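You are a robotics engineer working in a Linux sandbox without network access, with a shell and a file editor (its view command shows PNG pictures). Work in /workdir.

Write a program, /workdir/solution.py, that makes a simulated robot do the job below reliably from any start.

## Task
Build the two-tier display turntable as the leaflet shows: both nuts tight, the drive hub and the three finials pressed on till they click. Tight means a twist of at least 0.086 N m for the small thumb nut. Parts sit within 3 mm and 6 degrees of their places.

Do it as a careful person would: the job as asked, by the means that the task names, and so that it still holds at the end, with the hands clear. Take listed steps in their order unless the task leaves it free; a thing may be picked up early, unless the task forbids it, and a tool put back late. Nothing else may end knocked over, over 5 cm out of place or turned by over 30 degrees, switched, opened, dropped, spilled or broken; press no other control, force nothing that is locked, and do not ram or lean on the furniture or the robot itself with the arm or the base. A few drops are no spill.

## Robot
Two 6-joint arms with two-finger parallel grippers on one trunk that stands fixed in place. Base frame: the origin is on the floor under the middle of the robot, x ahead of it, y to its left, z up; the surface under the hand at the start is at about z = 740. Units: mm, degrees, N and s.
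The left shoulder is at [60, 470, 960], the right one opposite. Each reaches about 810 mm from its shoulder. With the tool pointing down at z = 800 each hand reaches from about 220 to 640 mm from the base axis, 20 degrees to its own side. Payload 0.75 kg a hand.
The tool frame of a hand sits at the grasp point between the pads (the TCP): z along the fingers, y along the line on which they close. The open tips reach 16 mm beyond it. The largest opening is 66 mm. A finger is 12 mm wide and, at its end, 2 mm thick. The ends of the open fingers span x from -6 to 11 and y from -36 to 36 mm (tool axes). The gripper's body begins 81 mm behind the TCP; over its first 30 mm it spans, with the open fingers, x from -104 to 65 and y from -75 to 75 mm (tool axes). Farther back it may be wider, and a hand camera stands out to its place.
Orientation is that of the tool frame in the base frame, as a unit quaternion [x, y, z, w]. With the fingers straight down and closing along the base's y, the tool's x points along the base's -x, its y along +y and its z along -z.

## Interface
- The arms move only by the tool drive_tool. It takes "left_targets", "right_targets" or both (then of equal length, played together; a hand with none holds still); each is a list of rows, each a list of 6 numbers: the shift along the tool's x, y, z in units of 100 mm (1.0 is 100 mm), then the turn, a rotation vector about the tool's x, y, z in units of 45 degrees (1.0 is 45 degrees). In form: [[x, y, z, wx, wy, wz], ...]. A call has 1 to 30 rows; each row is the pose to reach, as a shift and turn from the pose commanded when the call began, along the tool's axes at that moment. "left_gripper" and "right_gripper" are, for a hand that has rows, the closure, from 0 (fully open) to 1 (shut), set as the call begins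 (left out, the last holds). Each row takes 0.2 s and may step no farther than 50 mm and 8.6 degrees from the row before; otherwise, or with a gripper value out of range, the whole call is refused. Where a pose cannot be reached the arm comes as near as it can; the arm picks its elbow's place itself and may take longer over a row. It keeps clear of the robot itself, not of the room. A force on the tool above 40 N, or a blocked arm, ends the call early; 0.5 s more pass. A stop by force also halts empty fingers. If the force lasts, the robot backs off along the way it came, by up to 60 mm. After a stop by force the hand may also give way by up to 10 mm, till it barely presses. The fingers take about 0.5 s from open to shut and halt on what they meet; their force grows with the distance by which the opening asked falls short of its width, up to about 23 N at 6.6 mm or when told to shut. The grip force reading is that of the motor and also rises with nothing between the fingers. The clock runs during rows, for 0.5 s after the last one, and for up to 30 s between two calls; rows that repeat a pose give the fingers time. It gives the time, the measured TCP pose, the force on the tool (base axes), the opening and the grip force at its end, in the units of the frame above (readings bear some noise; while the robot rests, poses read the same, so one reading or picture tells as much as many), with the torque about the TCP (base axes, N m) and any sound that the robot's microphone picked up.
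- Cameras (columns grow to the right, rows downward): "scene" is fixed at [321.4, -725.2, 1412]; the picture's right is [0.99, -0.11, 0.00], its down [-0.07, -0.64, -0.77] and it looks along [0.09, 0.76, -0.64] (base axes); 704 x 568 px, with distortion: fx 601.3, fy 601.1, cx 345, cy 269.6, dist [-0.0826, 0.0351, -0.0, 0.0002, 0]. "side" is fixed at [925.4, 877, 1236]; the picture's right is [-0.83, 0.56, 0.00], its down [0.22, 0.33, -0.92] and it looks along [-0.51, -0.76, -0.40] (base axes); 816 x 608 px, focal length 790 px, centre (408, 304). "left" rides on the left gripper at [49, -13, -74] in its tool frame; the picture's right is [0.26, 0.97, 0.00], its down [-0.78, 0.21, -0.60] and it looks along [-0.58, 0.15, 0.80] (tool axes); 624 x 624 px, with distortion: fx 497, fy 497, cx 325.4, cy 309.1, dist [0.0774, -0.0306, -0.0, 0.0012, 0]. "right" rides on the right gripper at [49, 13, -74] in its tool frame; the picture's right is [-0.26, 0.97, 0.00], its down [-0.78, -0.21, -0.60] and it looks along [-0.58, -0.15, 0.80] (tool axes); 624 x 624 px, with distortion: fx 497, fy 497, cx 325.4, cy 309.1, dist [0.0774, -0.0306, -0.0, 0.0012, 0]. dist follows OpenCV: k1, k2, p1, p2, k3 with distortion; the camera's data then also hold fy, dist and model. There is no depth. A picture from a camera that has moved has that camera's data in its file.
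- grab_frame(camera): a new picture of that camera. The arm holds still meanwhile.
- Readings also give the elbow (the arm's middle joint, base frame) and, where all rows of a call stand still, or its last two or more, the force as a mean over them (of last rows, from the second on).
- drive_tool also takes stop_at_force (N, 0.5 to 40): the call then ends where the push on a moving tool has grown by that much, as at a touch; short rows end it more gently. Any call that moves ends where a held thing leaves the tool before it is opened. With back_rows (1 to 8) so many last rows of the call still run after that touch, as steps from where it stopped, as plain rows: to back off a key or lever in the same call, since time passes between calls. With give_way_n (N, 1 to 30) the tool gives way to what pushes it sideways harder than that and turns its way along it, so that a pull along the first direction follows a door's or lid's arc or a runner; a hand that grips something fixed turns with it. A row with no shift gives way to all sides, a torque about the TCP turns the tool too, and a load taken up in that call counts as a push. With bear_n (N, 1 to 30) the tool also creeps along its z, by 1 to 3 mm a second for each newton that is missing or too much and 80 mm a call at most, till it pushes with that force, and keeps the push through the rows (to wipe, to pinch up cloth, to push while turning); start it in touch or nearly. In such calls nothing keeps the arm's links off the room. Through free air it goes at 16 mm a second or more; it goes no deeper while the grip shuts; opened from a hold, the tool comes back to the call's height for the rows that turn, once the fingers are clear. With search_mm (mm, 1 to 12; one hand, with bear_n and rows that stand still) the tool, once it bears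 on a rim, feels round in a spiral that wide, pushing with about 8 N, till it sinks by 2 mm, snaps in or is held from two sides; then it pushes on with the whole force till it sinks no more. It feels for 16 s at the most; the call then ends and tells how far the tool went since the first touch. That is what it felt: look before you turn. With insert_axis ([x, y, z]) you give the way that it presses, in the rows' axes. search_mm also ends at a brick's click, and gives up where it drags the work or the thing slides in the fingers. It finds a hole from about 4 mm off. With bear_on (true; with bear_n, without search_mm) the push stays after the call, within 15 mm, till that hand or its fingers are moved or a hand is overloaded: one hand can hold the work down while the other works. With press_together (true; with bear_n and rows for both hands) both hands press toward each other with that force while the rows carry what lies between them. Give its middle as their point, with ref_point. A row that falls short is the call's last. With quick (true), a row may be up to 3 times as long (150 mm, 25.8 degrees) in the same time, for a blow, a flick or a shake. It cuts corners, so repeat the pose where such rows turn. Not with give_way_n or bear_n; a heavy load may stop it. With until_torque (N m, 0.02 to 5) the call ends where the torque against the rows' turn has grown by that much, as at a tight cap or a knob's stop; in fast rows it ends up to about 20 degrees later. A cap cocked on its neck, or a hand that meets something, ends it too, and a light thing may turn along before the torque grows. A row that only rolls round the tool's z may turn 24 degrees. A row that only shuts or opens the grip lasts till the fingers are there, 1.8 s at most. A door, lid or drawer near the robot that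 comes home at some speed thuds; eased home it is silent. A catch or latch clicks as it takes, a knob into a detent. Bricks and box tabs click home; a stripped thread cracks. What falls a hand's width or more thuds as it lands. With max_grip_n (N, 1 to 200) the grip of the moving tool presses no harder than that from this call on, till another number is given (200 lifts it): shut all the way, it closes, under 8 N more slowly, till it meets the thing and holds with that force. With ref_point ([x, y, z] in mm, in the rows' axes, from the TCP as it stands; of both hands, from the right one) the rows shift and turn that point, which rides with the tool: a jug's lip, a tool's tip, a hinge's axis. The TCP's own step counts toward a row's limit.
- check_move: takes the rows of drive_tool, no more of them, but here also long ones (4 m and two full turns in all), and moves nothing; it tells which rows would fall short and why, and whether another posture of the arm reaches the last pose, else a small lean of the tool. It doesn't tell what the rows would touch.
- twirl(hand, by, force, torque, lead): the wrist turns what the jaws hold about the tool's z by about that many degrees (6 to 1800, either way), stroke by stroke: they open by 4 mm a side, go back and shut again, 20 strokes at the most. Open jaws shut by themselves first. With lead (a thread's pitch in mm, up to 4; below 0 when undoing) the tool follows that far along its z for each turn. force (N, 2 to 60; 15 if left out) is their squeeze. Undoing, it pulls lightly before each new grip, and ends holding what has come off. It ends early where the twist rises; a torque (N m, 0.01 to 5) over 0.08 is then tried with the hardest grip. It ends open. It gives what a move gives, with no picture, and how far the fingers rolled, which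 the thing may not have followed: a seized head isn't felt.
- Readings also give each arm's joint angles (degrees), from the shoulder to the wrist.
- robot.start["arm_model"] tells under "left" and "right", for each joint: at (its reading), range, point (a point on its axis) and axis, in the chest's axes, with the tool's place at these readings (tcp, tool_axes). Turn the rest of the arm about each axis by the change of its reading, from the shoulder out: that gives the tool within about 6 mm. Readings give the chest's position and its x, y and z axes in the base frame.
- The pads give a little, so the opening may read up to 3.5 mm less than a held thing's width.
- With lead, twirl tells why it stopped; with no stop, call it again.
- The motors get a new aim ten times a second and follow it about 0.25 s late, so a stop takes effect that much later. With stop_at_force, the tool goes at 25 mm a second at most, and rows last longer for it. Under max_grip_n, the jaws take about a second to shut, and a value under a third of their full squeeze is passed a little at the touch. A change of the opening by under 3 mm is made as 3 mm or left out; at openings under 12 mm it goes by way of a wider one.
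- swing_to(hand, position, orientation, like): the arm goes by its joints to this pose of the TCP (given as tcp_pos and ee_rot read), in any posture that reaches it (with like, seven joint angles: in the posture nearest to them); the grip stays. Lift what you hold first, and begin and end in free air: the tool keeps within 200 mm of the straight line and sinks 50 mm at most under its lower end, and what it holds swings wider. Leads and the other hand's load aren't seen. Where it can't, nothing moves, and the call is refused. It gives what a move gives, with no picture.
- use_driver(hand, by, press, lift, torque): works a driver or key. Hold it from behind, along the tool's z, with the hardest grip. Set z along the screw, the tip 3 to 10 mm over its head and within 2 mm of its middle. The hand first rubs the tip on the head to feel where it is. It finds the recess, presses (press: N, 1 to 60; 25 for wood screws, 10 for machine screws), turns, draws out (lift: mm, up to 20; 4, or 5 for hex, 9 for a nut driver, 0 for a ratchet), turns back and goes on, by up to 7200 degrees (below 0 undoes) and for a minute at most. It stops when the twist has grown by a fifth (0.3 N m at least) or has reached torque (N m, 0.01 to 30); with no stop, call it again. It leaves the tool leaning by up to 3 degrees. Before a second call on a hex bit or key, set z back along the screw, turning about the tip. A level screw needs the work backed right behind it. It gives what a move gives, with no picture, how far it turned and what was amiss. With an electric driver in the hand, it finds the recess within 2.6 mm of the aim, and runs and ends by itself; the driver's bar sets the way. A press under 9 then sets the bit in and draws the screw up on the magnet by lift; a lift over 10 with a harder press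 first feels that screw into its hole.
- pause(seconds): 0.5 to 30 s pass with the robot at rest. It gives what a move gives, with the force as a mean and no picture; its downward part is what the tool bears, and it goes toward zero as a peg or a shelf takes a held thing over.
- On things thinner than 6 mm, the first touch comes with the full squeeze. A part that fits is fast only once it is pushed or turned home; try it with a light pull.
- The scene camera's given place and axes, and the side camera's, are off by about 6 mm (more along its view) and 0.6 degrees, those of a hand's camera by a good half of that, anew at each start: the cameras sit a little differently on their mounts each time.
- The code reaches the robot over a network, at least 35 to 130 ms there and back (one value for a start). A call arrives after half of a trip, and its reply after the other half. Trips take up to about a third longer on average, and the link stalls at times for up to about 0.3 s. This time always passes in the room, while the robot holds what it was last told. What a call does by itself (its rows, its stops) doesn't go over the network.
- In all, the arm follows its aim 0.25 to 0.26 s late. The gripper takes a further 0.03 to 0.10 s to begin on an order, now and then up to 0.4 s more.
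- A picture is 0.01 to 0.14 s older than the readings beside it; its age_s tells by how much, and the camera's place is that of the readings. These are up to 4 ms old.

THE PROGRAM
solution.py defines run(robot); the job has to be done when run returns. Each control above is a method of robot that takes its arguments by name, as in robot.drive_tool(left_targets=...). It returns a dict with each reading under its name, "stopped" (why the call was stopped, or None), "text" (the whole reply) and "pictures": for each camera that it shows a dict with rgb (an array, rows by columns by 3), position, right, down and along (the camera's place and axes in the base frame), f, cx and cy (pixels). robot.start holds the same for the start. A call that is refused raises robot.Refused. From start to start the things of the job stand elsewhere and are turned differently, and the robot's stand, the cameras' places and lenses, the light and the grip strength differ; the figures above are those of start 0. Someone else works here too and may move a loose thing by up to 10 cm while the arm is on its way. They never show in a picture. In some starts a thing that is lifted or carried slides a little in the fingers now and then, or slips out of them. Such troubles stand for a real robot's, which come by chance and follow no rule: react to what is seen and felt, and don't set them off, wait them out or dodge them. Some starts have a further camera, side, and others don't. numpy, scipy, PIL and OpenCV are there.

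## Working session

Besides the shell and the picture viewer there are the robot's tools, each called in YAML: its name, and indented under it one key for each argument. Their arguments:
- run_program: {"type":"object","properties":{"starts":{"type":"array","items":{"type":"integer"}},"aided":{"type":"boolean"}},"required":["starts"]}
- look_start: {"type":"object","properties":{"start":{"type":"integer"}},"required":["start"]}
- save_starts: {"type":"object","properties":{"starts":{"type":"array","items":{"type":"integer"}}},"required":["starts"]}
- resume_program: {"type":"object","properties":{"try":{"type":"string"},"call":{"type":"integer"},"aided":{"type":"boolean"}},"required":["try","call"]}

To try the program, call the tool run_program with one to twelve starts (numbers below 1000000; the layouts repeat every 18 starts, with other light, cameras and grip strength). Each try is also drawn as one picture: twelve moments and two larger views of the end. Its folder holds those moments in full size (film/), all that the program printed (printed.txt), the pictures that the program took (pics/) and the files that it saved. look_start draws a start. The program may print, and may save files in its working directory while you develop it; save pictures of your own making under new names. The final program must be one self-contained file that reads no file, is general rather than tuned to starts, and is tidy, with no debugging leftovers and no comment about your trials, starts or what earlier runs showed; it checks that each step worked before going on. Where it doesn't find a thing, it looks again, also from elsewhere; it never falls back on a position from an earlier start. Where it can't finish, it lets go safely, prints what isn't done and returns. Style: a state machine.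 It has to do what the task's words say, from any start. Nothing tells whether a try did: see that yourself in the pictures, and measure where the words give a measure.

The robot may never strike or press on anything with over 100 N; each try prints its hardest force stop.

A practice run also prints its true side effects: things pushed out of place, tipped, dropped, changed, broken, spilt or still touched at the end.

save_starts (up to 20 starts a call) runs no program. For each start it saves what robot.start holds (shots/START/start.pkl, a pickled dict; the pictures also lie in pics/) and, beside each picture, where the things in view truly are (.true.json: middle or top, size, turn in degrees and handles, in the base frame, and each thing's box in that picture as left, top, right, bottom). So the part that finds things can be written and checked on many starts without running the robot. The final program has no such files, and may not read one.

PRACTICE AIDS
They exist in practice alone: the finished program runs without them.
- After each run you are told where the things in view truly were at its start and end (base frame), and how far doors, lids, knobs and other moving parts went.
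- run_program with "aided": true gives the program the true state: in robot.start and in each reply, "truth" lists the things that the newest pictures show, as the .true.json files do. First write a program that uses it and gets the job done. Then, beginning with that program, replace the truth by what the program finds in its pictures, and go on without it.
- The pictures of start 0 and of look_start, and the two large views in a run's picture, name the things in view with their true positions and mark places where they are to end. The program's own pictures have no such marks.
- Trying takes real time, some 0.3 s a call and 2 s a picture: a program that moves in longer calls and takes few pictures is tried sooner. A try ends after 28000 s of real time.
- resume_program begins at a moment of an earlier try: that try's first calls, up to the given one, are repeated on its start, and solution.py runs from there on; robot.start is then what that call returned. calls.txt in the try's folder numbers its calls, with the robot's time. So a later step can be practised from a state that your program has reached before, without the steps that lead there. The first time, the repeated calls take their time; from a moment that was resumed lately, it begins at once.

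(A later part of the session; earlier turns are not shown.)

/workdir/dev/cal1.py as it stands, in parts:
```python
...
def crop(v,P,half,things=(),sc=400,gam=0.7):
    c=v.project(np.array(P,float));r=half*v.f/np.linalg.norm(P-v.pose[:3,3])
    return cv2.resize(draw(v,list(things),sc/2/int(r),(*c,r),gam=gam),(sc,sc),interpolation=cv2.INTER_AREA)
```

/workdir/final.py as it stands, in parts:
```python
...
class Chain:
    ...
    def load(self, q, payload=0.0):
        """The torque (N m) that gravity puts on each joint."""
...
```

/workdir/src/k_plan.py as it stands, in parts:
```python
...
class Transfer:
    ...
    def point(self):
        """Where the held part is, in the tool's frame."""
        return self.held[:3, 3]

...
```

```bash
cd /workdir && cat > dev/sheet.py <<'E'
import sys,glob,os,json
from PIL import Image,ImageDraw
d,a,b=sys.argv[1],int(sys.argv[2]),int(sys.argv[3]); s=int(sys.argv[4]) if len(sys.argv)>4 else 260
fs=sorted([f for f in glob.glob(d+'/pics/*.png') if a<=int(os.path.basename(f).split('_')[0])<=b],key=lambda f:int(os.path.basename(f).split('_')[0]))
n=max(1,1560//s); W=Image.new('RGB',(n*s,((len(fs)+n-1)//n)*s))
for i,f in enumerate(fs):
    im=Image.open(f).convert('RGB').resize((s,s)); ImageDraw.Draw(im).text((3,3),os.path.basename(f),fill=(255,255,0)); W.paste(im,((i%n)*s,(i//n)*s))
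W.save('/tmp/sheet.png'); print(len(fs))
E
ls runs/067_start153/pics | grep png | sort -n | tr '\n' ' ' | sed 's/.png//g' | cut -c1500-; echo; awk '$2>1290 && $2<1500' runs/067_start153/calls.txt | grep -v drive_tool | tr '\n' ';'; cat runs/067_start153/pics/993_left.json; ls runs/067_start153/film
```

```text
ft 1153_left 1155_left 1157_left 1159_left 1161_left 1163_left 1166_left 1168_left 1170_left 1172_left 1174_left 1176_left 1178_left 1180_left 1182_left 1184_left 1186_left 1188_left 1190_left 1193_left 1195_left 1197_left 1200_left 1202_left 1205_left 1208_left 1210_left 1212_left 1215_left 1217_left 1219_left 1221_left 1223_left 1225_left 1227_left 1229_left 1231_left 1233_left 1235_left 1237_left 1239_left 1241_left 1243_left 1245_left 1248_left 1250_left 1252_left 1254_left 1256_left 1258_left 1260_left 1262_left 1264_left 1266_left 1268_left 1270_left 1272_left 1275_left 1277_left 1279_left 1282_left 1284_left 1286_left 1288_left 1292_right 1295_right 1311_right 1314_right 1329_right 1332_left 1334_left 1336_left 1338_left 1340_left 1342_left 1344_left 1346_left 1348_left 1351_left 1353_left 1355_left 1357_left 1359_left 1361_left 1363_left 1365_left 1367_left 1369_left 1371_left 1373_left 1375_left 1377_left 1379_left 1381_left 1383_left 1385_left 1388_left 1390_left 1392_left 1395_left 1398_left 1400_left 1403_left 1405_left 1407_left 1410_left 1412_left 1414_left 1416_left 1418_left 1420_left 1422_left 1424_left 1426_left 1428_left 1430_left 1433_right 1435_right 1437_right 1439_right 1441_right 1443_right 1445_right 1450_left 1455_left 1468_left 1472_left 1484_left 1486_left 1488_left 1490_left 

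883 1291.3 s swing_to;884 1292.2 s swing_to;885 1293.0 s swing_to;886 1293.8 s swing_to;887 1294.7 s swing_to;888 1295.5 s swing_to;889 1296.4 s swing_to;890 1297.3 s swing_to;892 1301.3 s grab_frame;893 1302.4 s swing_to;894 1303.3 s swing_to;895 1303.4 s grab_frame;896 1304.4 s swing_to;897 1305.3 s swing_to;898 1306.1 s swing_to;899 1307.0 s swing_to;900 1307.8 s swing_to;901 1308.7 s swing_to;902 1309.5 s swing_to;903 1310.4 s swing_to;904 1311.2 s swing_to;905 1312.0 s swing_to;906 1312.9 s swing_to;907 1313.7 s swing_to;908 1314.6 s swing_to;909 1315.4 s swing_to;910 1316.3 s swing_to;912 1319.2 s swing_to;913 1320.0 s swing_to;914 1320.9 s swing_to;915 1321.1 s grab_frame;917 1323.4 s grab_frame;919 1326.8 s grab_frame;921 1330.8 s grab_frame;922 1331.7 s swing_to;923 1332.6 s swing_to;924 1333.5 s swing_to;925 1333.6 s grab_frame;926 1334.5 s swing_to;927 1335.3 s swing_to;928 1336.2 s swing_to;930 1338.7 s swing_to;931 1339.5 s swing_to;932 1340.4 s swing_to;934 1344.9 s grab_frame;935 1345.9 s swing_to;936 1346.7 s swing_to;937 1346.8 s grab_frame;938 1347.9 s swing_to;939 1348.7 s swing_to;940 1349.5 s swing_to;941 1350.4 s swing_to;942 1351.2 s swing_to;943 1352.1 s swing_to;944 1352.9 s swing_to;946 1355.8 s swing_to;947 1356.7 s swing_to;948 1357.6 s swing_to;950 1359.8 s grab_frame;952 1363.8 s grab_frame;953 1364.8 s swing_to;954 1365.7 s swing_to;955 1366.5 s swing_to;956 1367.4 s swing_to;957 1368.2 s swing_to;958 1368.4 s grab_frame;959 1369.3 s swing_to;960 1370.2 s swing_to;961 1371.1 s swing_to;962 1372.0 s swing_to;964 1374.5 s swing_to;965 1375.3 s swing_to;966 1376.2 s swing_to;967 1377.0 s swing_to;968 1377.9 s swing_to;969 1378.7 s swing_to;970 1379.6 s swing_to;972 1383.2 s grab_frame;973 1384.1 s swing_to;974 1385.0 s swing_to;975 1385.1 s grab_frame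;976 1386.0 s swing_to;977 1386.9 s swing_to;978 1387.7 s swing_to;979 1388.6 s swing_to;980 1389.4 s swing_to;981 1390.3 s swing_to;982 1391.1 s swing_to;983 1392.0 s swing_to;984 1392.8 s swing_to;985 1393.7 s swing_to;986 1394.5 s swing_to;987 1395.4 s swing_to;988 1396.2 s swing_to;989 1397.1 s swing_to;990 1398.0 s swing_to;991 1398.1 s grab_frame;993 1401.9 s grab_frame;994 1402.8 s swing_to;995 1403.7 s swing_to;996 1403.8 s grab_frame;997 1404.7 s swing_to;998 1405.6 s swing_to;999 1406.5 s swing_to;1000 1407.3 s swing_to;1001 1408.1 s swing_to;1002 1409.0 s swing_to;1003 1409.8 s swing_to;1004 1410.7 s swing_to;1005 1411.5 s swing_to;1006 1412.4 s swing_to;1007 1413.3 s swing_to;1008 1414.1 s swing_to;1009 1415.0 s swing_to;1010 1415.8 s swing_to;1011 1416.7 s swing_to;1012 1417.5 s swing_to;1013 1417.7 s grab_frame;1015 1420.0 s grab_frame;1016 1420.9 s swing_to;1017 1421.8 s swing_to;1018 1422.7 s swing_to;1019 1423.6 s swing_to;1020 1423.7 s grab_frame;1021 1424.6 s swing_to;1022 1425.5 s swing_to;1023 1426.3 s swing_to;1024 1427.2 s swing_to;1025 1428.0 s swing_to;1026 1428.9 s swing_to;1027 1429.8 s swing_to;1028 1430.6 s swing_to;1029 1431.5 s swing_to;1030 1432.3 s swing_to;1031 1433.2 s swing_to;1032 1434.1 s swing_to;1033 1434.2 s grab_frame;1034 1435.1 s swing_to;1035 1436.0 s swing_to;1036 1436.9 s swing_to;1037 1437.0 s grab_frame;1038 1437.9 s swing_to;1039 1438.8 s swing_to;1040 1439.6 s swing_to;1041 1440.5 s swing_to;1042 1441.3 s swing_to;1044 1444.7 s swing_to;1045 1445.6 s swing_to;1046 1446.5 s swing_to;1048 1449.3 s grab_frame;1050 1456.1 s grab_frame;1052 1465.2 s grab_frame;1054 1473.8 s grab_frame;1055 1474.8 s swing_to;1056 1475.6 s swing_to;1057 1475.7 s grab_frame;1058 1476.7 s swing_to;1059 1477.5 s swing_to;1060 1478.4 s swing_to;1062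 1481.3 s swing_to;1063 1482.1 s swing_to;1064 1483.0 s swing_to;1065 1483.8 s swing_to;1066 1484.7 s swing_to;1067 1485.5 s swing_to;1068 1486.4 s swing_to;1070 1489.3 s grab_frame;1071 1490.4 s swing_to;1072 1491.2 s swing_to;1073 1492.1 s swing_to;1074 1492.2 s grab_frame;1075 1493.3 s swing_to;1076 1494.2 s swing_to;1077 1495.0 s swing_to;1078 1495.9 s swing_to;1079 1496.7 s swing_to;1080 1497.6 s swing_to;1081 1498.4 s swing_to;1082 1499.2 s swing_to;{"position": [442.1, 150.4, 908.9], "right": [0.2642, 0.9644, 0.0109], "down": [0.7724, -0.2183, 0.5964], "along": [0.5775, -0.1492, -0.8027], "f": 497.0, "cx": 325.4, "cy": 309.1, "fy": 497.0, "dist": [0.0774, -0.0306, -0.0, 0.0012, 0], "model": "radial", "age_s": 0.041}00_0s.png
01_51s.png
02_99s.png
03_208s.png
04_325s.png
05_505s.png
06_779s.png
07_1018s.png
08_1259s.png
09_1474s.png
10_1814s.png
11_2182s.png
```

```bash
cd /workdir && python dev/sheet.py runs/067_start153 1040 1130 312; ls runs/067_start153/pics | grep png | sort -n | tr '\n' ' ' | sed 's/.png//g' | cut -c1100-1600
```

```text
14
61_right 864_right 879_right 883_left 886_left 900_left 903_left 928_left 930_left 933_left 947_left 950_left 970_left 972_left 975_left 977_left 981_left 990_left 993_left 1006_left 1008_left 1014_left 1028_left 1031_left 1048_left 1050_left 1053_left 1070_left 1072_left 1077_left 1090_left 1094_left 1105_left 1107_left 1109_left 1112_left 1115_left 1128_left 1132_left 1147_left 1149_left 1151_left 1153_left 1155_left 1157_left 1159_left 1161_left 1163_left 1166_left 1168_left 1170_left 1172_lef
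```

View /tmp/sheet.png

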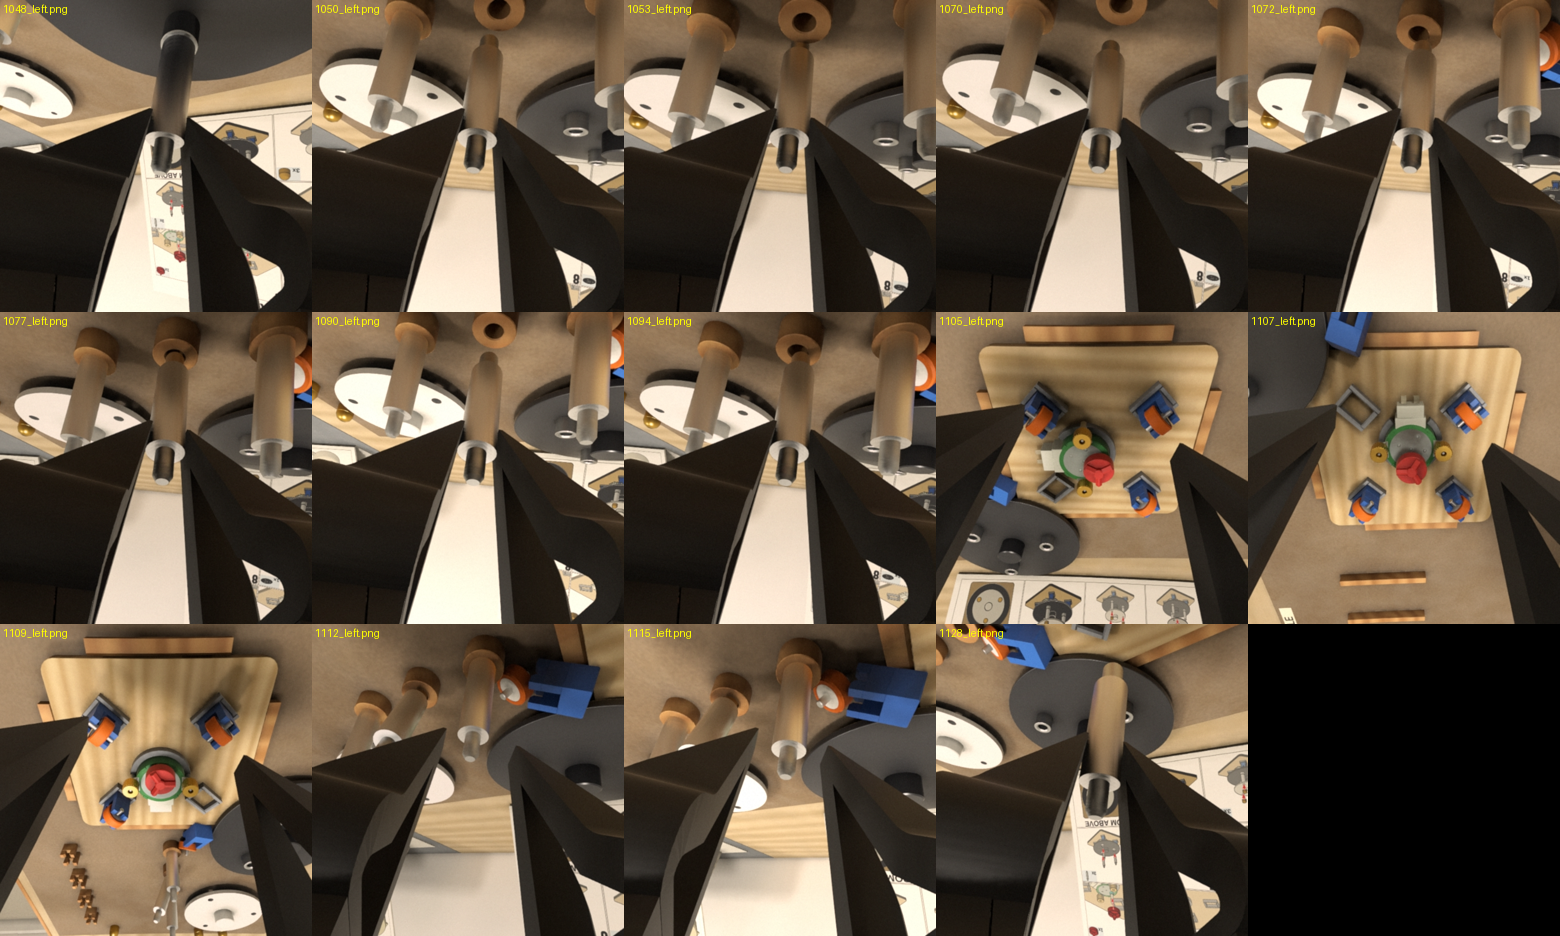

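```bash
cd /workdir && python dev/sheet.py runs/067_start153 972 1050 390; for n in 1006 1008 1014 1028 1031 1048 1050; do cut -c1-170 runs/067_start153/pics/${n}_left.json; echo; done; sed -n 935,1000p runs/067_start153/calls.txt | tr '\n' ';' | sed 's/swing_to/s/g'
```

```text
13
{"position": [381.6, 159.7, 1016.3], "right": [0.2608, 0.9646, 0.0394], "down": [0.8367, -0.2462, 0.4892], "along": [0.4815, -0.0947, -0.8713], "f": 497.0, "cx": 325.4, "

{"position": [400.1, -20.9, 874.1], "right": [0.279, 0.9488, -0.148], "down": [0.3439, 0.0452, 0.9379], "along": [0.8966, -0.3125, -0.3137], "f": 497.0, "cx": 325.4, "cy"

{"position": [409.1, -25.8, 862.9], "right": [0.2795, 0.9491, -0.1456], "down": [0.3494, 0.0407, 0.9361], "along": [0.8943, -0.3125, -0.3203], "f": 497.0, "cx": 325.4, "c

{"position": [462.6, 161.1, 924.3], "right": [0.5166, 0.8442, -0.1435], "down": [0.3532, -0.0575, 0.9337], "along": [0.78, -0.533, -0.3278], "f": 497.0, "cx": 325.4, "cy"

{"position": [463.2, 160.9, 917.7], "right": [0.5194, 0.8428, -0.1409], "down": [0.349, -0.0587, 0.9353], "along": [0.78, -0.535, -0.3246], "f": 497.0, "cx": 325.4, "cy":

{"position": [462.4, 162.3, 926.6], "right": [0.5168, 0.8447, -0.1397], "down": [0.355, -0.0629, 0.9328], "along": [0.779, -0.5317, -0.3323], "f": 497.0, "cx": 325.4, "cy

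{"position": [421.2, -33.5, 870.1], "right": [0.2676, 0.9529, -0.1427], "down": [0.3511, 0.0414, 0.9355], "along": [0.8973, -0.3004, -0.3235], "f": 497.0, "cx": 325.4, "c

935 1345.9 s s;936 1346.7 s s;937 1346.8 s grab_frame;938 1347.9 s s;939 1348.7 s s;940 1349.5 s s;941 1350.4 s s;942 1351.2 s s;943 1352.1 s s;944 1352.9 s s;945 1355.0 s drive_tool;946 1355.8 s s;947 1356.7 s s;948 1357.6 s s;949 1359.7 s drive_tool;950 1359.8 s grab_frame;951 1363.7 s drive_tool;952 1363.8 s grab_frame;953 1364.8 s s;954 1365.7 s s;955 1366.5 s s;956 1367.4 s s;957 1368.2 s s;958 1368.4 s grab_frame;959 1369.3 s s;960 1370.2 s s;961 1371.1 s s;962 1372.0 s s;963 1373.6 s drive_tool;964 1374.5 s s;965 1375.3 s s;966 1376.2 s s;967 1377.0 s s;968 1377.9 s s;969 1378.7 s s;970 1379.6 s s;971 1383.0 s drive_tool;972 1383.2 s grab_frame;973 1384.1 s s;974 1385.0 s s;975 1385.1 s grab_frame;976 1386.0 s s;977 1386.9 s s;978 1387.7 s s;979 1388.6 s s;980 1389.4 s s;981 1390.3 s s;982 1391.1 s s;983 1392.0 s s;984 1392.8 s s;985 1393.7 s s;986 1394.5 s s;987 1395.4 s s;988 1396.2 s s;989 1397.1 s s;990 1398.0 s s;991 1398.1 s grab_frame;992 1401.8 s drive_tool;993 1401.9 s grab_frame;994 1402.8 s s;995 1403.7 s s;996 1403.8 s grab_frame;997 1404.7 s s;998 1405.6 s s;999 1406.5 s s;1000 1407.3 s s;
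```

View /tmp/sheet.png

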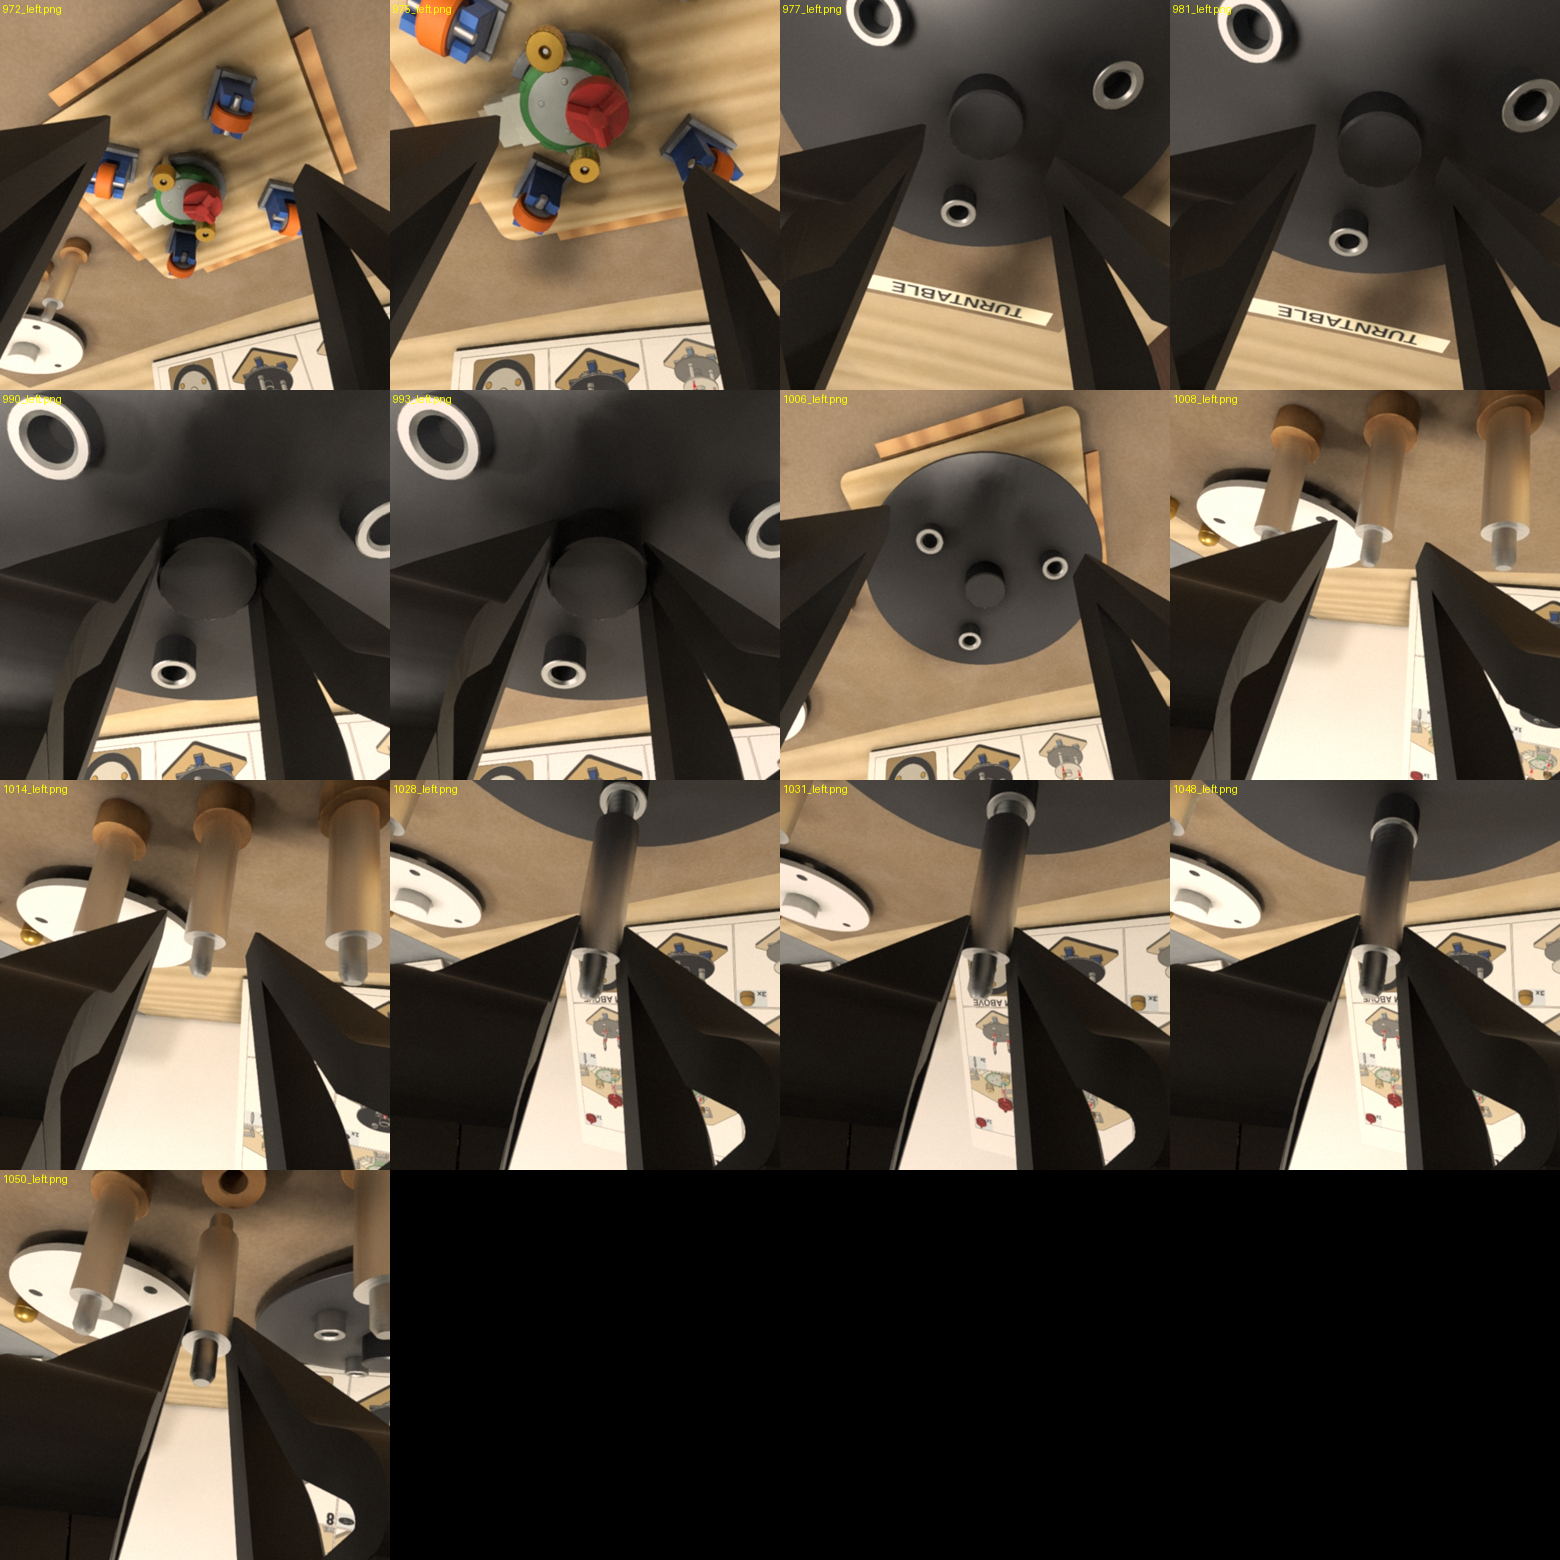

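```bash
cd /workdir && for d in runs/05[5-9]* runs/06[0-3]*; do awk -v d=$(basename $d) '/relocate/{k=$0} /BLOCKED|PUT BACK/{split(k,a,"relocate"); split(a[2],b," "); print d, b[1], $0}' $d/printed.txt; done | head -40; grep -n "entry\|leeway" src/[a-k]*.py | cut -c1-200; grep -n "def creep" -A24 src/f_arm.py; grep -n "def forget" -A14 src/j_scene.py; grep -n "def bears" -A8 src/j_scene.py; grep -n "^STEPS" -B4 -A16 src/*.py; grep -n "STANDS_PROUD =" -B1 src/*.py
```

```text
src/g_world.py:19:    def __init__(self, kind, parent, offset, entry, final=True):
src/g_world.py:20:        self.kind, self.parent, self.offset, self.entry, self.final = kind, parent, offset, entry, final
src/g_world.py:23:    def leeway(self):
src/g_world.py:25:        return STANDS_PROUD.get(self.kind, min(2.6, self.entry - 3.5))
src/g_world.py:37:        self.slots = [Slot(part, self, offset, entry) for part, parent, offsets, entry in STEPS
src/j_scene.py:276:        if aside > 2.5 or height > slot.leeway or lean > 1 + 80 / kind.shape.radius or turned:
223:    def creep(self, target, point, along, stride, force=0.0):
224-        """Goes along a line in short steps, pushing up to that hard where it is held up; tells what is left."""
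225-        push = 0.0
226-        for _ in range(16):
227-            ahead = self.error(target, point, along)[0]
228-            if ahead < 0.7 or push > force:
229-                break
230-            length = min(stride, ahead)
231-            self.step(shift(*((length - ahead) * along)) @ target, False, push * along * UP)
232-            moved = ahead - self.error(target, point, along)[0]
233-            log('   creep', push, np.round(self.error(target, point, along), 2))  # dev
234-            push = push + 2.5 if moved < 0.3 * length else max(push - 2.5, 0)
235-        return self.error(target, point, along)[0]
236-
237-    def press(self, target, point, way, most):
238-        """Pushes a point of the tool at a target, harder and harder, up to a force; tells whether something snaps."""
239-        steering = np.zeros(3)
240-        for push in np.arange(6, 1.4 * most, 3.5):
241-            offset, felt = apply(target, point) - apply(self.pose, point), self.reply[self.side + '_contact_force']
242-            strained = push > 10 and (felt[2] > most or norm(felt) > 34 or norm(offset) > 7)
243-            if strained or self.heard.intersection(SNAPS):
244-                break
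245-            steering[:2] += 0.2 * offset[:2]
246-            q = self.reach(shift(z=-offset[2] - 0.5) @ target)
247-            give = self.deflection(q, push * way + steering)
99:    def forget(self, thing):
100-        self.lost += [other for other in self.things if other.rests_on(thing) and other.slot]
101-        self.things = [other for other in self.things if not other.rests_on(thing)]
102-
103-    def scan(self, fresh, views, lenient):
104-        """Looks for the missing parts in the fresh ones of some views; if lenient, faint sightings count too."""
105-        for kind in self.missing():
106-            for slot in self.open_slots(kind) + self.empty_seats(kind):
107-                fit = confirm(views, kind, slot.pose, self.around(views[-1], slot.pose[:3, 3], 50))
108-                if fit.score > kind.faint + 0.12 and kind in self.missing() and not self.taken(kind, fit.pose):
109-                    self.add(kind, fit.pose)
110-                    if slot.final:
111-                        self.seat(self.things[-1], slot)
112-        for kind in (PLATTER, TIER):
113-            for level in [self.floor + 10] + [slot.pose[2, 3] for slot in self.open_slots(kind)]:
32:    def bears(self, thing):
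33-        return any(other.slot and other.slot.parent is thing for other in self.things)
34-
35-    def open_slots(self, kind):
36-        filled = [thing.slot for thing in self.things]
37-        return [slot for thing in self.things if thing.slot for slot in thing.slots
38-                if slot.kind is kind and slot not in filled]
39-
40-    def empty_seats(self, kind, without=None):
src/d_parts.py-274-SEATS = {ROLLER: (CRADLE, IN_CRADLE, CRADLED), PILLAR: (HOLDER, np.eye(4), STANDING)}
src/d_parts.py-275-SEATED = {together: kind for kind, (_, _, together) in SEATS.items()}
src/d_parts.py-276-
src/d_parts.py-277-# The leaflet's steps: a kind of part, the kind that it goes on, its places there, and how high above them it enters.
src/d_parts.py:278:STEPS = [(MOTOR, BASE, [shift(0, MOTOR_AT, 0.5)], 11.5),
src/d_parts.py-279-         (NUT, BASE, [shift(side * STUD_SPAN, MOTOR_AT, 19.5) for side in (-1, 1)], 10.7),
src/d_parts.py-280-         (HUB, MOTOR, [shift(0, -MOTOR_AT, 25.4)], 9.5),
src/d_parts.py-281-         (BRACKET, BASE, [rz(45 + 90 * k) @ shift(SOCKET_RADIUS) for k in range(4)], 8.0),
src/d_parts.py-282-         (ROLLER, BRACKET, [shift(z=29.9) @ ry(90)], 14.0),
src/d_parts.py-283-         (PLATTER, HUB, [shift(z=16.0) @ rz(-30)], 5.6),
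src/d_parts.py-284-         (PILLAR, PLATTER, [rz(120 * k) @ shift(PILLAR_RADIUS, 0, 6) for k in range(3)], 13.5),
src/d_parts.py-285-         (TIER, PLATTER, [shift(z=69.8)], 14.0),
src/d_parts.py-286-         (FINIAL, TIER, [rz(120 * k) @ shift(PILLAR_RADIUS, 0, 4.9) for k in range(3)], 9.4)]
src/d_parts.py-287-
src/d_parts.py-288-# How high above its place a part may rest until it is screwed or pressed home.
src/d_parts.py-289-STANDS_PROUD = {NUT: 7.5, HUB: 4.0, FINIAL: 4.0}
src/d_parts.py-288-# How high above its place a part may rest until it is screwed or pressed home.
src/d_parts.py:289:STANDS_PROUD = {NUT: 7.5, HUB: 4.0, FINIAL: 4.0}
```

```bash
cd /workdir && for d in runs/05[5-9]* runs/06[0-3]*; do awk -v d=$(basename $d) '/relocate/{k=$0} /inserted/{split(k,a,"relocate"); split(a[2],b," "); if (b[1]=="pillar") print $0}' $d/printed.txt; done | sed 's/.*inserted//' | tr -d '[]' | awk '{print $1}' | sort -n | tr '\n' ' '; echo; grep -n "^PILLAR\b" -A6 src/d_parts.py; grep -n "^PLATTER\b" -A8 src/d_parts.py; python - <<'E'
from PIL import Image
a=[Image.open(f'/workdir/runs/067_start153/pics/{n}_left.png').crop((230,0,470,380)).resize((480,760),Image.LANCZOS).point(lambda v:255*(v/255)**0.6) for n in (1028,1031,1048)]
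W=Image.new('RGB',(1440,760))
for i,m in enumerate(a): W.paste(m,(480*i,0))
W.save('/tmp/z.png')
E
sed -n 1010,1050p runs/067_start153/calls.txt | tr '\n' ';' | sed 's/swing_to/s/g'
```

```text
263:PILLAR = Kind('pillar', pillar_shape(Shape(), 'steel', 'steel'), 'steel', 0, [ry(90)],
264-              grasps((0, 0, 50), [0], (5, 2), 16), count=3)
265-TIER = Kind('tier', tier_shape(), 'grey', 120, [],
266-            grasps((0, 0, 11), range(0, 120, 15), (3.5, 1), 32, (0, 50)), mass=0.09)
267-FINIAL = Kind('finial', finial_shape(), 'brass', 0, [ry(90)], grasps((0, 0, 6), [0], (3, 1), 17.9), count=3)
268-ROLLER.rests, PILLAR.rests = ROLLER.rests[1:], PILLAR.rests[1:]
269-IN_CRADLE, PILLAR_UPENDED = shift(z=13.35) @ ry(90), shift(z=77.1) @ rx(180)
261:PLATTER = Kind('platter', platter_shape(), 'grey', 120, [],
262-               grasps((0, 0, 13), range(0, 120, 15), (5, 2), 30, (0, 50)), mass=0.2)
263-PILLAR = Kind('pillar', pillar_shape(Shape(), 'steel', 'steel'), 'steel', 0, [ry(90)],
264-              grasps((0, 0, 50), [0], (5, 2), 16), count=3)
265-TIER = Kind('tier', tier_shape(), 'grey', 120, [],
266-            grasps((0, 0, 11), range(0, 120, 15), (3.5, 1), 32, (0, 50)), mass=0.09)
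267-FINIAL = Kind('finial', finial_shape(), 'brass', 0, [ry(90)], grasps((0, 0, 6), [0], (3, 1), 17.9), count=3)
268-ROLLER.rests, PILLAR.rests = ROLLER.rests[1:], PILLAR.rests[1:]
269-IN_CRADLE, PILLAR_UPENDED = shift(z=13.35) @ ry(90), shift(z=77.1) @ rx(180)
1010 1415.8 s s;1011 1416.7 s s;1012 1417.5 s s;1013 1417.7 s grab_frame;1014 1419.8 s drive_tool;1015 1420.0 s grab_frame;1016 1420.9 s s;1017 1421.8 s s;1018 1422.7 s s;1019 1423.6 s s;1020 1423.7 s grab_frame;1021 1424.6 s s;1022 1425.5 s s;1023 1426.3 s s;1024 1427.2 s s;1025 1428.0 s s;1026 1428.9 s s;1027 1429.8 s s;1028 1430.6 s s;1029 1431.5 s s;1030 1432.3 s s;1031 1433.2 s s;1032 1434.1 s s;1033 1434.2 s grab_frame;1034 1435.1 s s;1035 1436.0 s s;1036 1436.9 s s;1037 1437.0 s grab_frame;1038 1437.9 s s;1039 1438.8 s s;1040 1439.6 s s;1041 1440.5 s s;1042 1441.3 s s;1043 1443.8 s drive_tool;1044 1444.7 s s;1045 1445.6 s s;1046 1446.5 s s;1047 1449.2 s drive_tool;1048 1449.3 s grab_frame;1049 1456.0 s drive_tool;1050 1456.1 s grab_frame;
```

View /tmp/z.png

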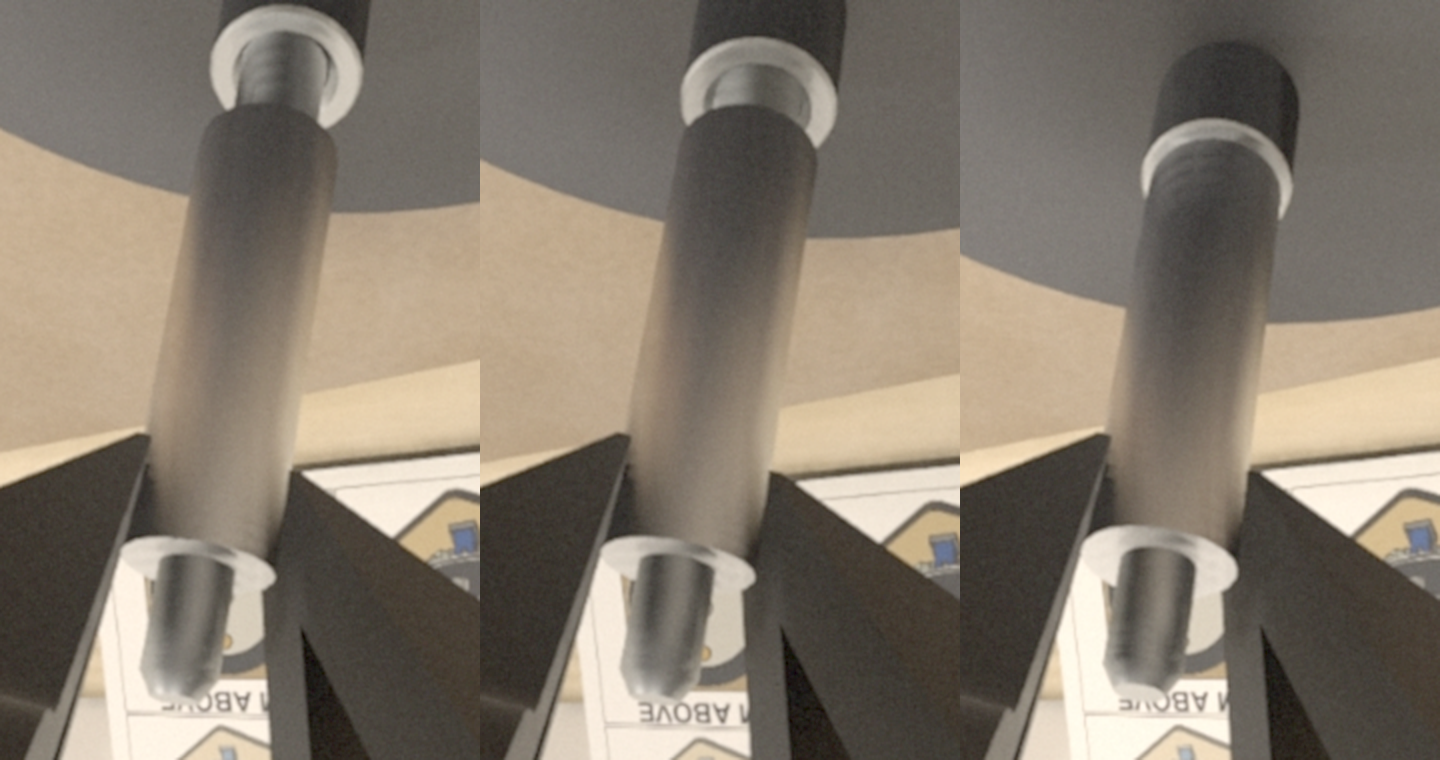

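```bash
cd /workdir && ls runs/063_start135; cat dev/lg.sh; L=$(ls runs/063_start135/*.txt | grep -v "calls\|printed" | head -1); echo $L; grep -n "relocate pillar" -A42 $L | head -70 | cut -c1-170
```

```text
calls.txt
ck
dbg
dumps.pkl
film
film.png
log.txt
pics
printed.txt
solution.py
trace.txt
views
#!/bin/bash
# compact log: lg.sh run from to
grep -v "large\|^ \[\|calibrated" /workdir/runs/$1/log.txt | sed -e 's/ [0-9]*s [0-9]*r\]/]/' -e 's/np.float64//g' -e 's/  */ /g' -e 's/\(\.[0-9][0-9]\)[0-9]*/\1/g' | awk -v a=${2:-0} -v b=${3:-99999} '{n=substr($1,2)+0; if(n>=a&&n<=b)print}' | cut -c1-${W:-150} | awk '/ (step|creep|again|press) /{sub(/^\[[0-9]*\]/,""); printf "%s;",$0; p=1; next} {if(p)print ""; p=0; print}'
runs/063_start135/log.txt
```

```bash
cd /workdir && for d in runs/0[45]* runs/06[0-3]*; do [ -f $d/log.txt ] && awk -v d=$(basename $d) '/relocate/{k=$0} /BLOCKED|PUT BACK/{split(k,a,"relocate"); split(a[2],b," "); print d, b[1], b[2], $0}' $d/log.txt; done | cut -c1-100 | tail -50; grep -h relocate runs/063_start135/log.txt | awk '{print $5,$6}' | sed 's/ [0-9.]*$//' | sort | uniq -c; for d in runs/05[5-9]* runs/06[0-3]*; do [ -f $d/log.txt ] && awk -v d=$(basename $d) '/relocate/{k=$0} /inserted/{if (k ~ /pillar|standing/) print $0}' $d/log.txt; done | sed 's/.*inserted//' | tr -d '[]' | awk '{printf "%.1f\n", $1}' | sort -n | uniq -c | tr '\n' ' ' | tr -s ' '
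```

```text
051_start72 nut 0.48 [356 641s 922r] BLOCKED 8.3
051_start72 nut 0.48 [378 659s 949r] BLOCKED 10.2
051_start72 hub 0.58 [552 946s 1556r] BLOCKED 8.5
051_start72 hub 0.58 [571 961s 1586r] BLOCKED 8.2
051_start72 cradled 0.58 [752 1157s 1874r] PUT BACK 0
051_start73 cradled 0.64 [722 1051s 1669r] BLOCKED 16.2
051_start73 tier 0.67 [1045 1394s 2210r] BLOCKED 13.5
051_start75 motor 0.58 [162 278s 395r] BLOCKED 11.6
051_start75 bracket 0.66 [561 888s 1329r] BLOCKED 6.0
051_start75 bracket 0.68 [654 979s 1482r] BLOCKED 7.1
053_start76 motor 0.57 [126 256s 401r] BLOCKED 13.0
053_start76 motor 0.57 [141 265s 418r] BLOCKED 12.6
053_start76 motor 0.57 [155 274s 435r] BLOCKED 12.6
053_start76 motor 0.57 [177 290s 469r] BLOCKED 13.1
053_start76 motor 0.57 [180 291s 472r] PUT BACK 4
053_start76 motor 0.6 [220 327s 529r] BLOCKED 12.4
053_start76 nut 0.65 [409 609s 934r] BLOCKED 14.5
053_start76 nut 0.65 [422 617s 949r] BLOCKED 13.5
053_start76 bracket 0.74 [719 1019s 1611r] BLOCKED 9.1
053_start76 bracket 0.74 [733 1028s 1632r] BLOCKED 9.0
053_start76 bracket 0.74 [747 1037s 1648r] BLOCKED 10.0
053_start76 bracket 0.74 [760 1045s 1665r] BLOCKED 8.3
053_start76 bracket 0.74 [766 1049s 1676r] PUT BACK 4
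053_start76 cradled 0.64 [997 1275s 2019r] BLOCKED 19.1
053_start76 cradled 0.64 [1013 1286s 2047r] BLOCKED 19.6
053_start81 nut 0.66 [166 257s 411r] BLOCKED 11.4
054_start86 nut 0.53 [187 291s 437r] BLOCKED 11.3
054_start86 nut 0.53 [203 302s 457r] BLOCKED 10.2
054_start86 nut 0.62 [363 548s 861r] BLOCKED 10.4
054_start86 nut 0.62 [378 558s 880r] BLOCKED 10.3
054_start86 bracket 0.7 [573 857s 1419r] BLOCKED 4.9
054_start87 nut 0.56 [327 562s 871r] BLOCKED 10.8
054_start87 bracket 0.7 [550 910s 1467r] BLOCKED 6.3
054_start87 bracket 0.7 [566 922s 1491r] BLOCKED 6.0
054_start87 bracket 0.7 [584 937s 1516r] BLOCKED 6.9
054_start88 nut 0.58 [318 530s 807r] BLOCKED 9.9
054_start88 nut 0.58 [339 546s 831r] BLOCKED 11.7
054_start88 cradled 0.66 [700 1018s 1593r] BLOCKED 16.7
054_start88 cradled 0.72 [755 1065s 1673r] BLOCKED 4.6
057_start99 nut 0.71 [161 263s 242r] BLOCKED 11.5
062_start124 nut 0.63 [338 557s 847r] BLOCKED 12.0
062_start124 cradled 0.66 [839 1139s 1776r] BLOCKED 5.2
062_start126 nut 0.5 [346 586s 906r] BLOCKED 9.4
062_start128 hub 0.59 [486 766s 1256r] BLOCKED 8.3
063_start133 motor 0.66 [161 310s 460r] BLOCKED 11.6
063_start133 motor 0.66 [180 324s 480r] BLOCKED 11.6
063_start133 cradled 0.67 [695 1045s 1753r] BLOCKED 16.9
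063_start133 cradled 0.66 [748 1092s 1850r] BLOCKED 5.4
063_start135 cradled 0.56 [825 1166s 2188r] BLOCKED 4.7
063_start136 bracket 0.77 [776 1191s 2347r] BLOCKED 5.9
      8 bracket
      8 cradled
     10 finial
      3 hub
      6 motor
      6 nut
      2 platter
      6 standing
      4 tier
 1 -0.7 1 -0.6 1 -0.4 3 -0.3 8 -0.2 14 -0.1 2 -0.0 1 0.0 9 0.1 3 0.2 2 0.3 7 0.4 2 0.5 1 0.6 1 0.7 1 1.0 
```

```bash
cd /workdir && grep -h "BLOCKED" -B40 runs/0[2-6]*/log.txt | awk '/relocate/{k=$0} /BLOCKED/{if (k ~ /pillar|standing|tier|platter/) print k, $0; k=""}' | cut -c1-60,90-200 | tail; python - <<'E'
import json,glob,os,numpy as np
from PIL import Image,ImageDraw
out=[]
for s in (150,148,152):
    fs=sorted(glob.glob(f'/workdir/runs/067_start{s}/pics/*.json'),key=lambda f:int(os.path.basename(f).split('_')[0]))
    c=[(f,json.load(open(f))) for f in fs if 'scene' not in f and 'side' not in f]
    c=[(f,j) for f,j in c if j['along'][2]>-0.5 and 895<j['position'][2]<950 and int(os.path.basename(f).split('_')[0])>700]
    print(s,[(os.path.basename(f)[:-5],j['position'],j['along'][2]) for f,j in c[:4]])
    out+=c[:2]
W=Image.new('RGB',(260*6,420))
for i,(f,j) in enumerate(out):
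    m=Image.open(f[:-4]+'png').crop((220,0,480,420)).point(lambda v:255*(v/255)**0.6); ImageDraw.Draw(m).text((3,400),f[-32:],fill=(255,255,0)); W.paste(m,(260*i,0))
W.save('/tmp/z.png')
E
cat dev/rp.py
```

```text
[1067 1541s 1713r] relocate tier 0.53 149 [ 0.13 -0.06 -0.492s 1757r] BLOCKED 8.0
[929 1567s 2940r] relocate standing 0.4 207 [-0.1   0.3   0.99s 3016r] BLOCKED 9.2
[1057 1765s 3244r] relocate tier 0.66 156 [-0.17 -0.02  0.  5s 3307r] BLOCKED 16.4
[1022 1370s 2157r] relocate tier 0.67 141 [ 0.14  0.02  0.114s 2210r] BLOCKED 13.5
150 [('971_left', [421.0, 239.2, 929.2], -0.3713), ('974_left', [421.7, 239.9, 920.1], -0.3799), ('987_left', [406.5, 257.3, 936.6], -0.3874), ('1011_right', [385.8, 45.7, 919.8], -0.257)]
148 []
152 []
# replay survey + calibration from the pictures of a clean run
from t import *
def pictures(run):
    for f in sorted(glob.glob(f'runs/{run}/pics/*.png')):
        if '/000_' in f: continue
        p=json.load(open(f[:-3]+'json'));p['rgb']=cv2.imread(f)[:,:,::-1].copy()
        yield f,('right' if 'right' in f else 'left'),p
def pview(arm,f,p):
    v=View(p);v.arm,v.width,v.listed_mount=arm,66.0,arm.listed_mount;v.number=int(f.split('/')[-1].split('_')[0])
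    return arm.register(v)
def replay(run):
    job=Job(Fake());P=pictures(run)
    first=[next(P) for _ in range(12)]
    for arm in job.arms:
        views=[pview(arm,f,p) for f,s,p in first if s==arm.side]
        arm.mount=arm.finger_mount=fit_fingers(arm,views)
        job.views+=[arm.register(v) for v in views]
    def circle(arm,landmarks):
        out=[]
        for _ in range(8):
            f,s,p=next(P);assert s==arm.side;out.append(pview(arm,f,p))
        return out
    job.circle_landmarks=circle
    return job
if __name__=='__main__':
    job=replay(sys.argv[1]);s=job.calibrate()
    if len(sys.argv)>2: s()
```

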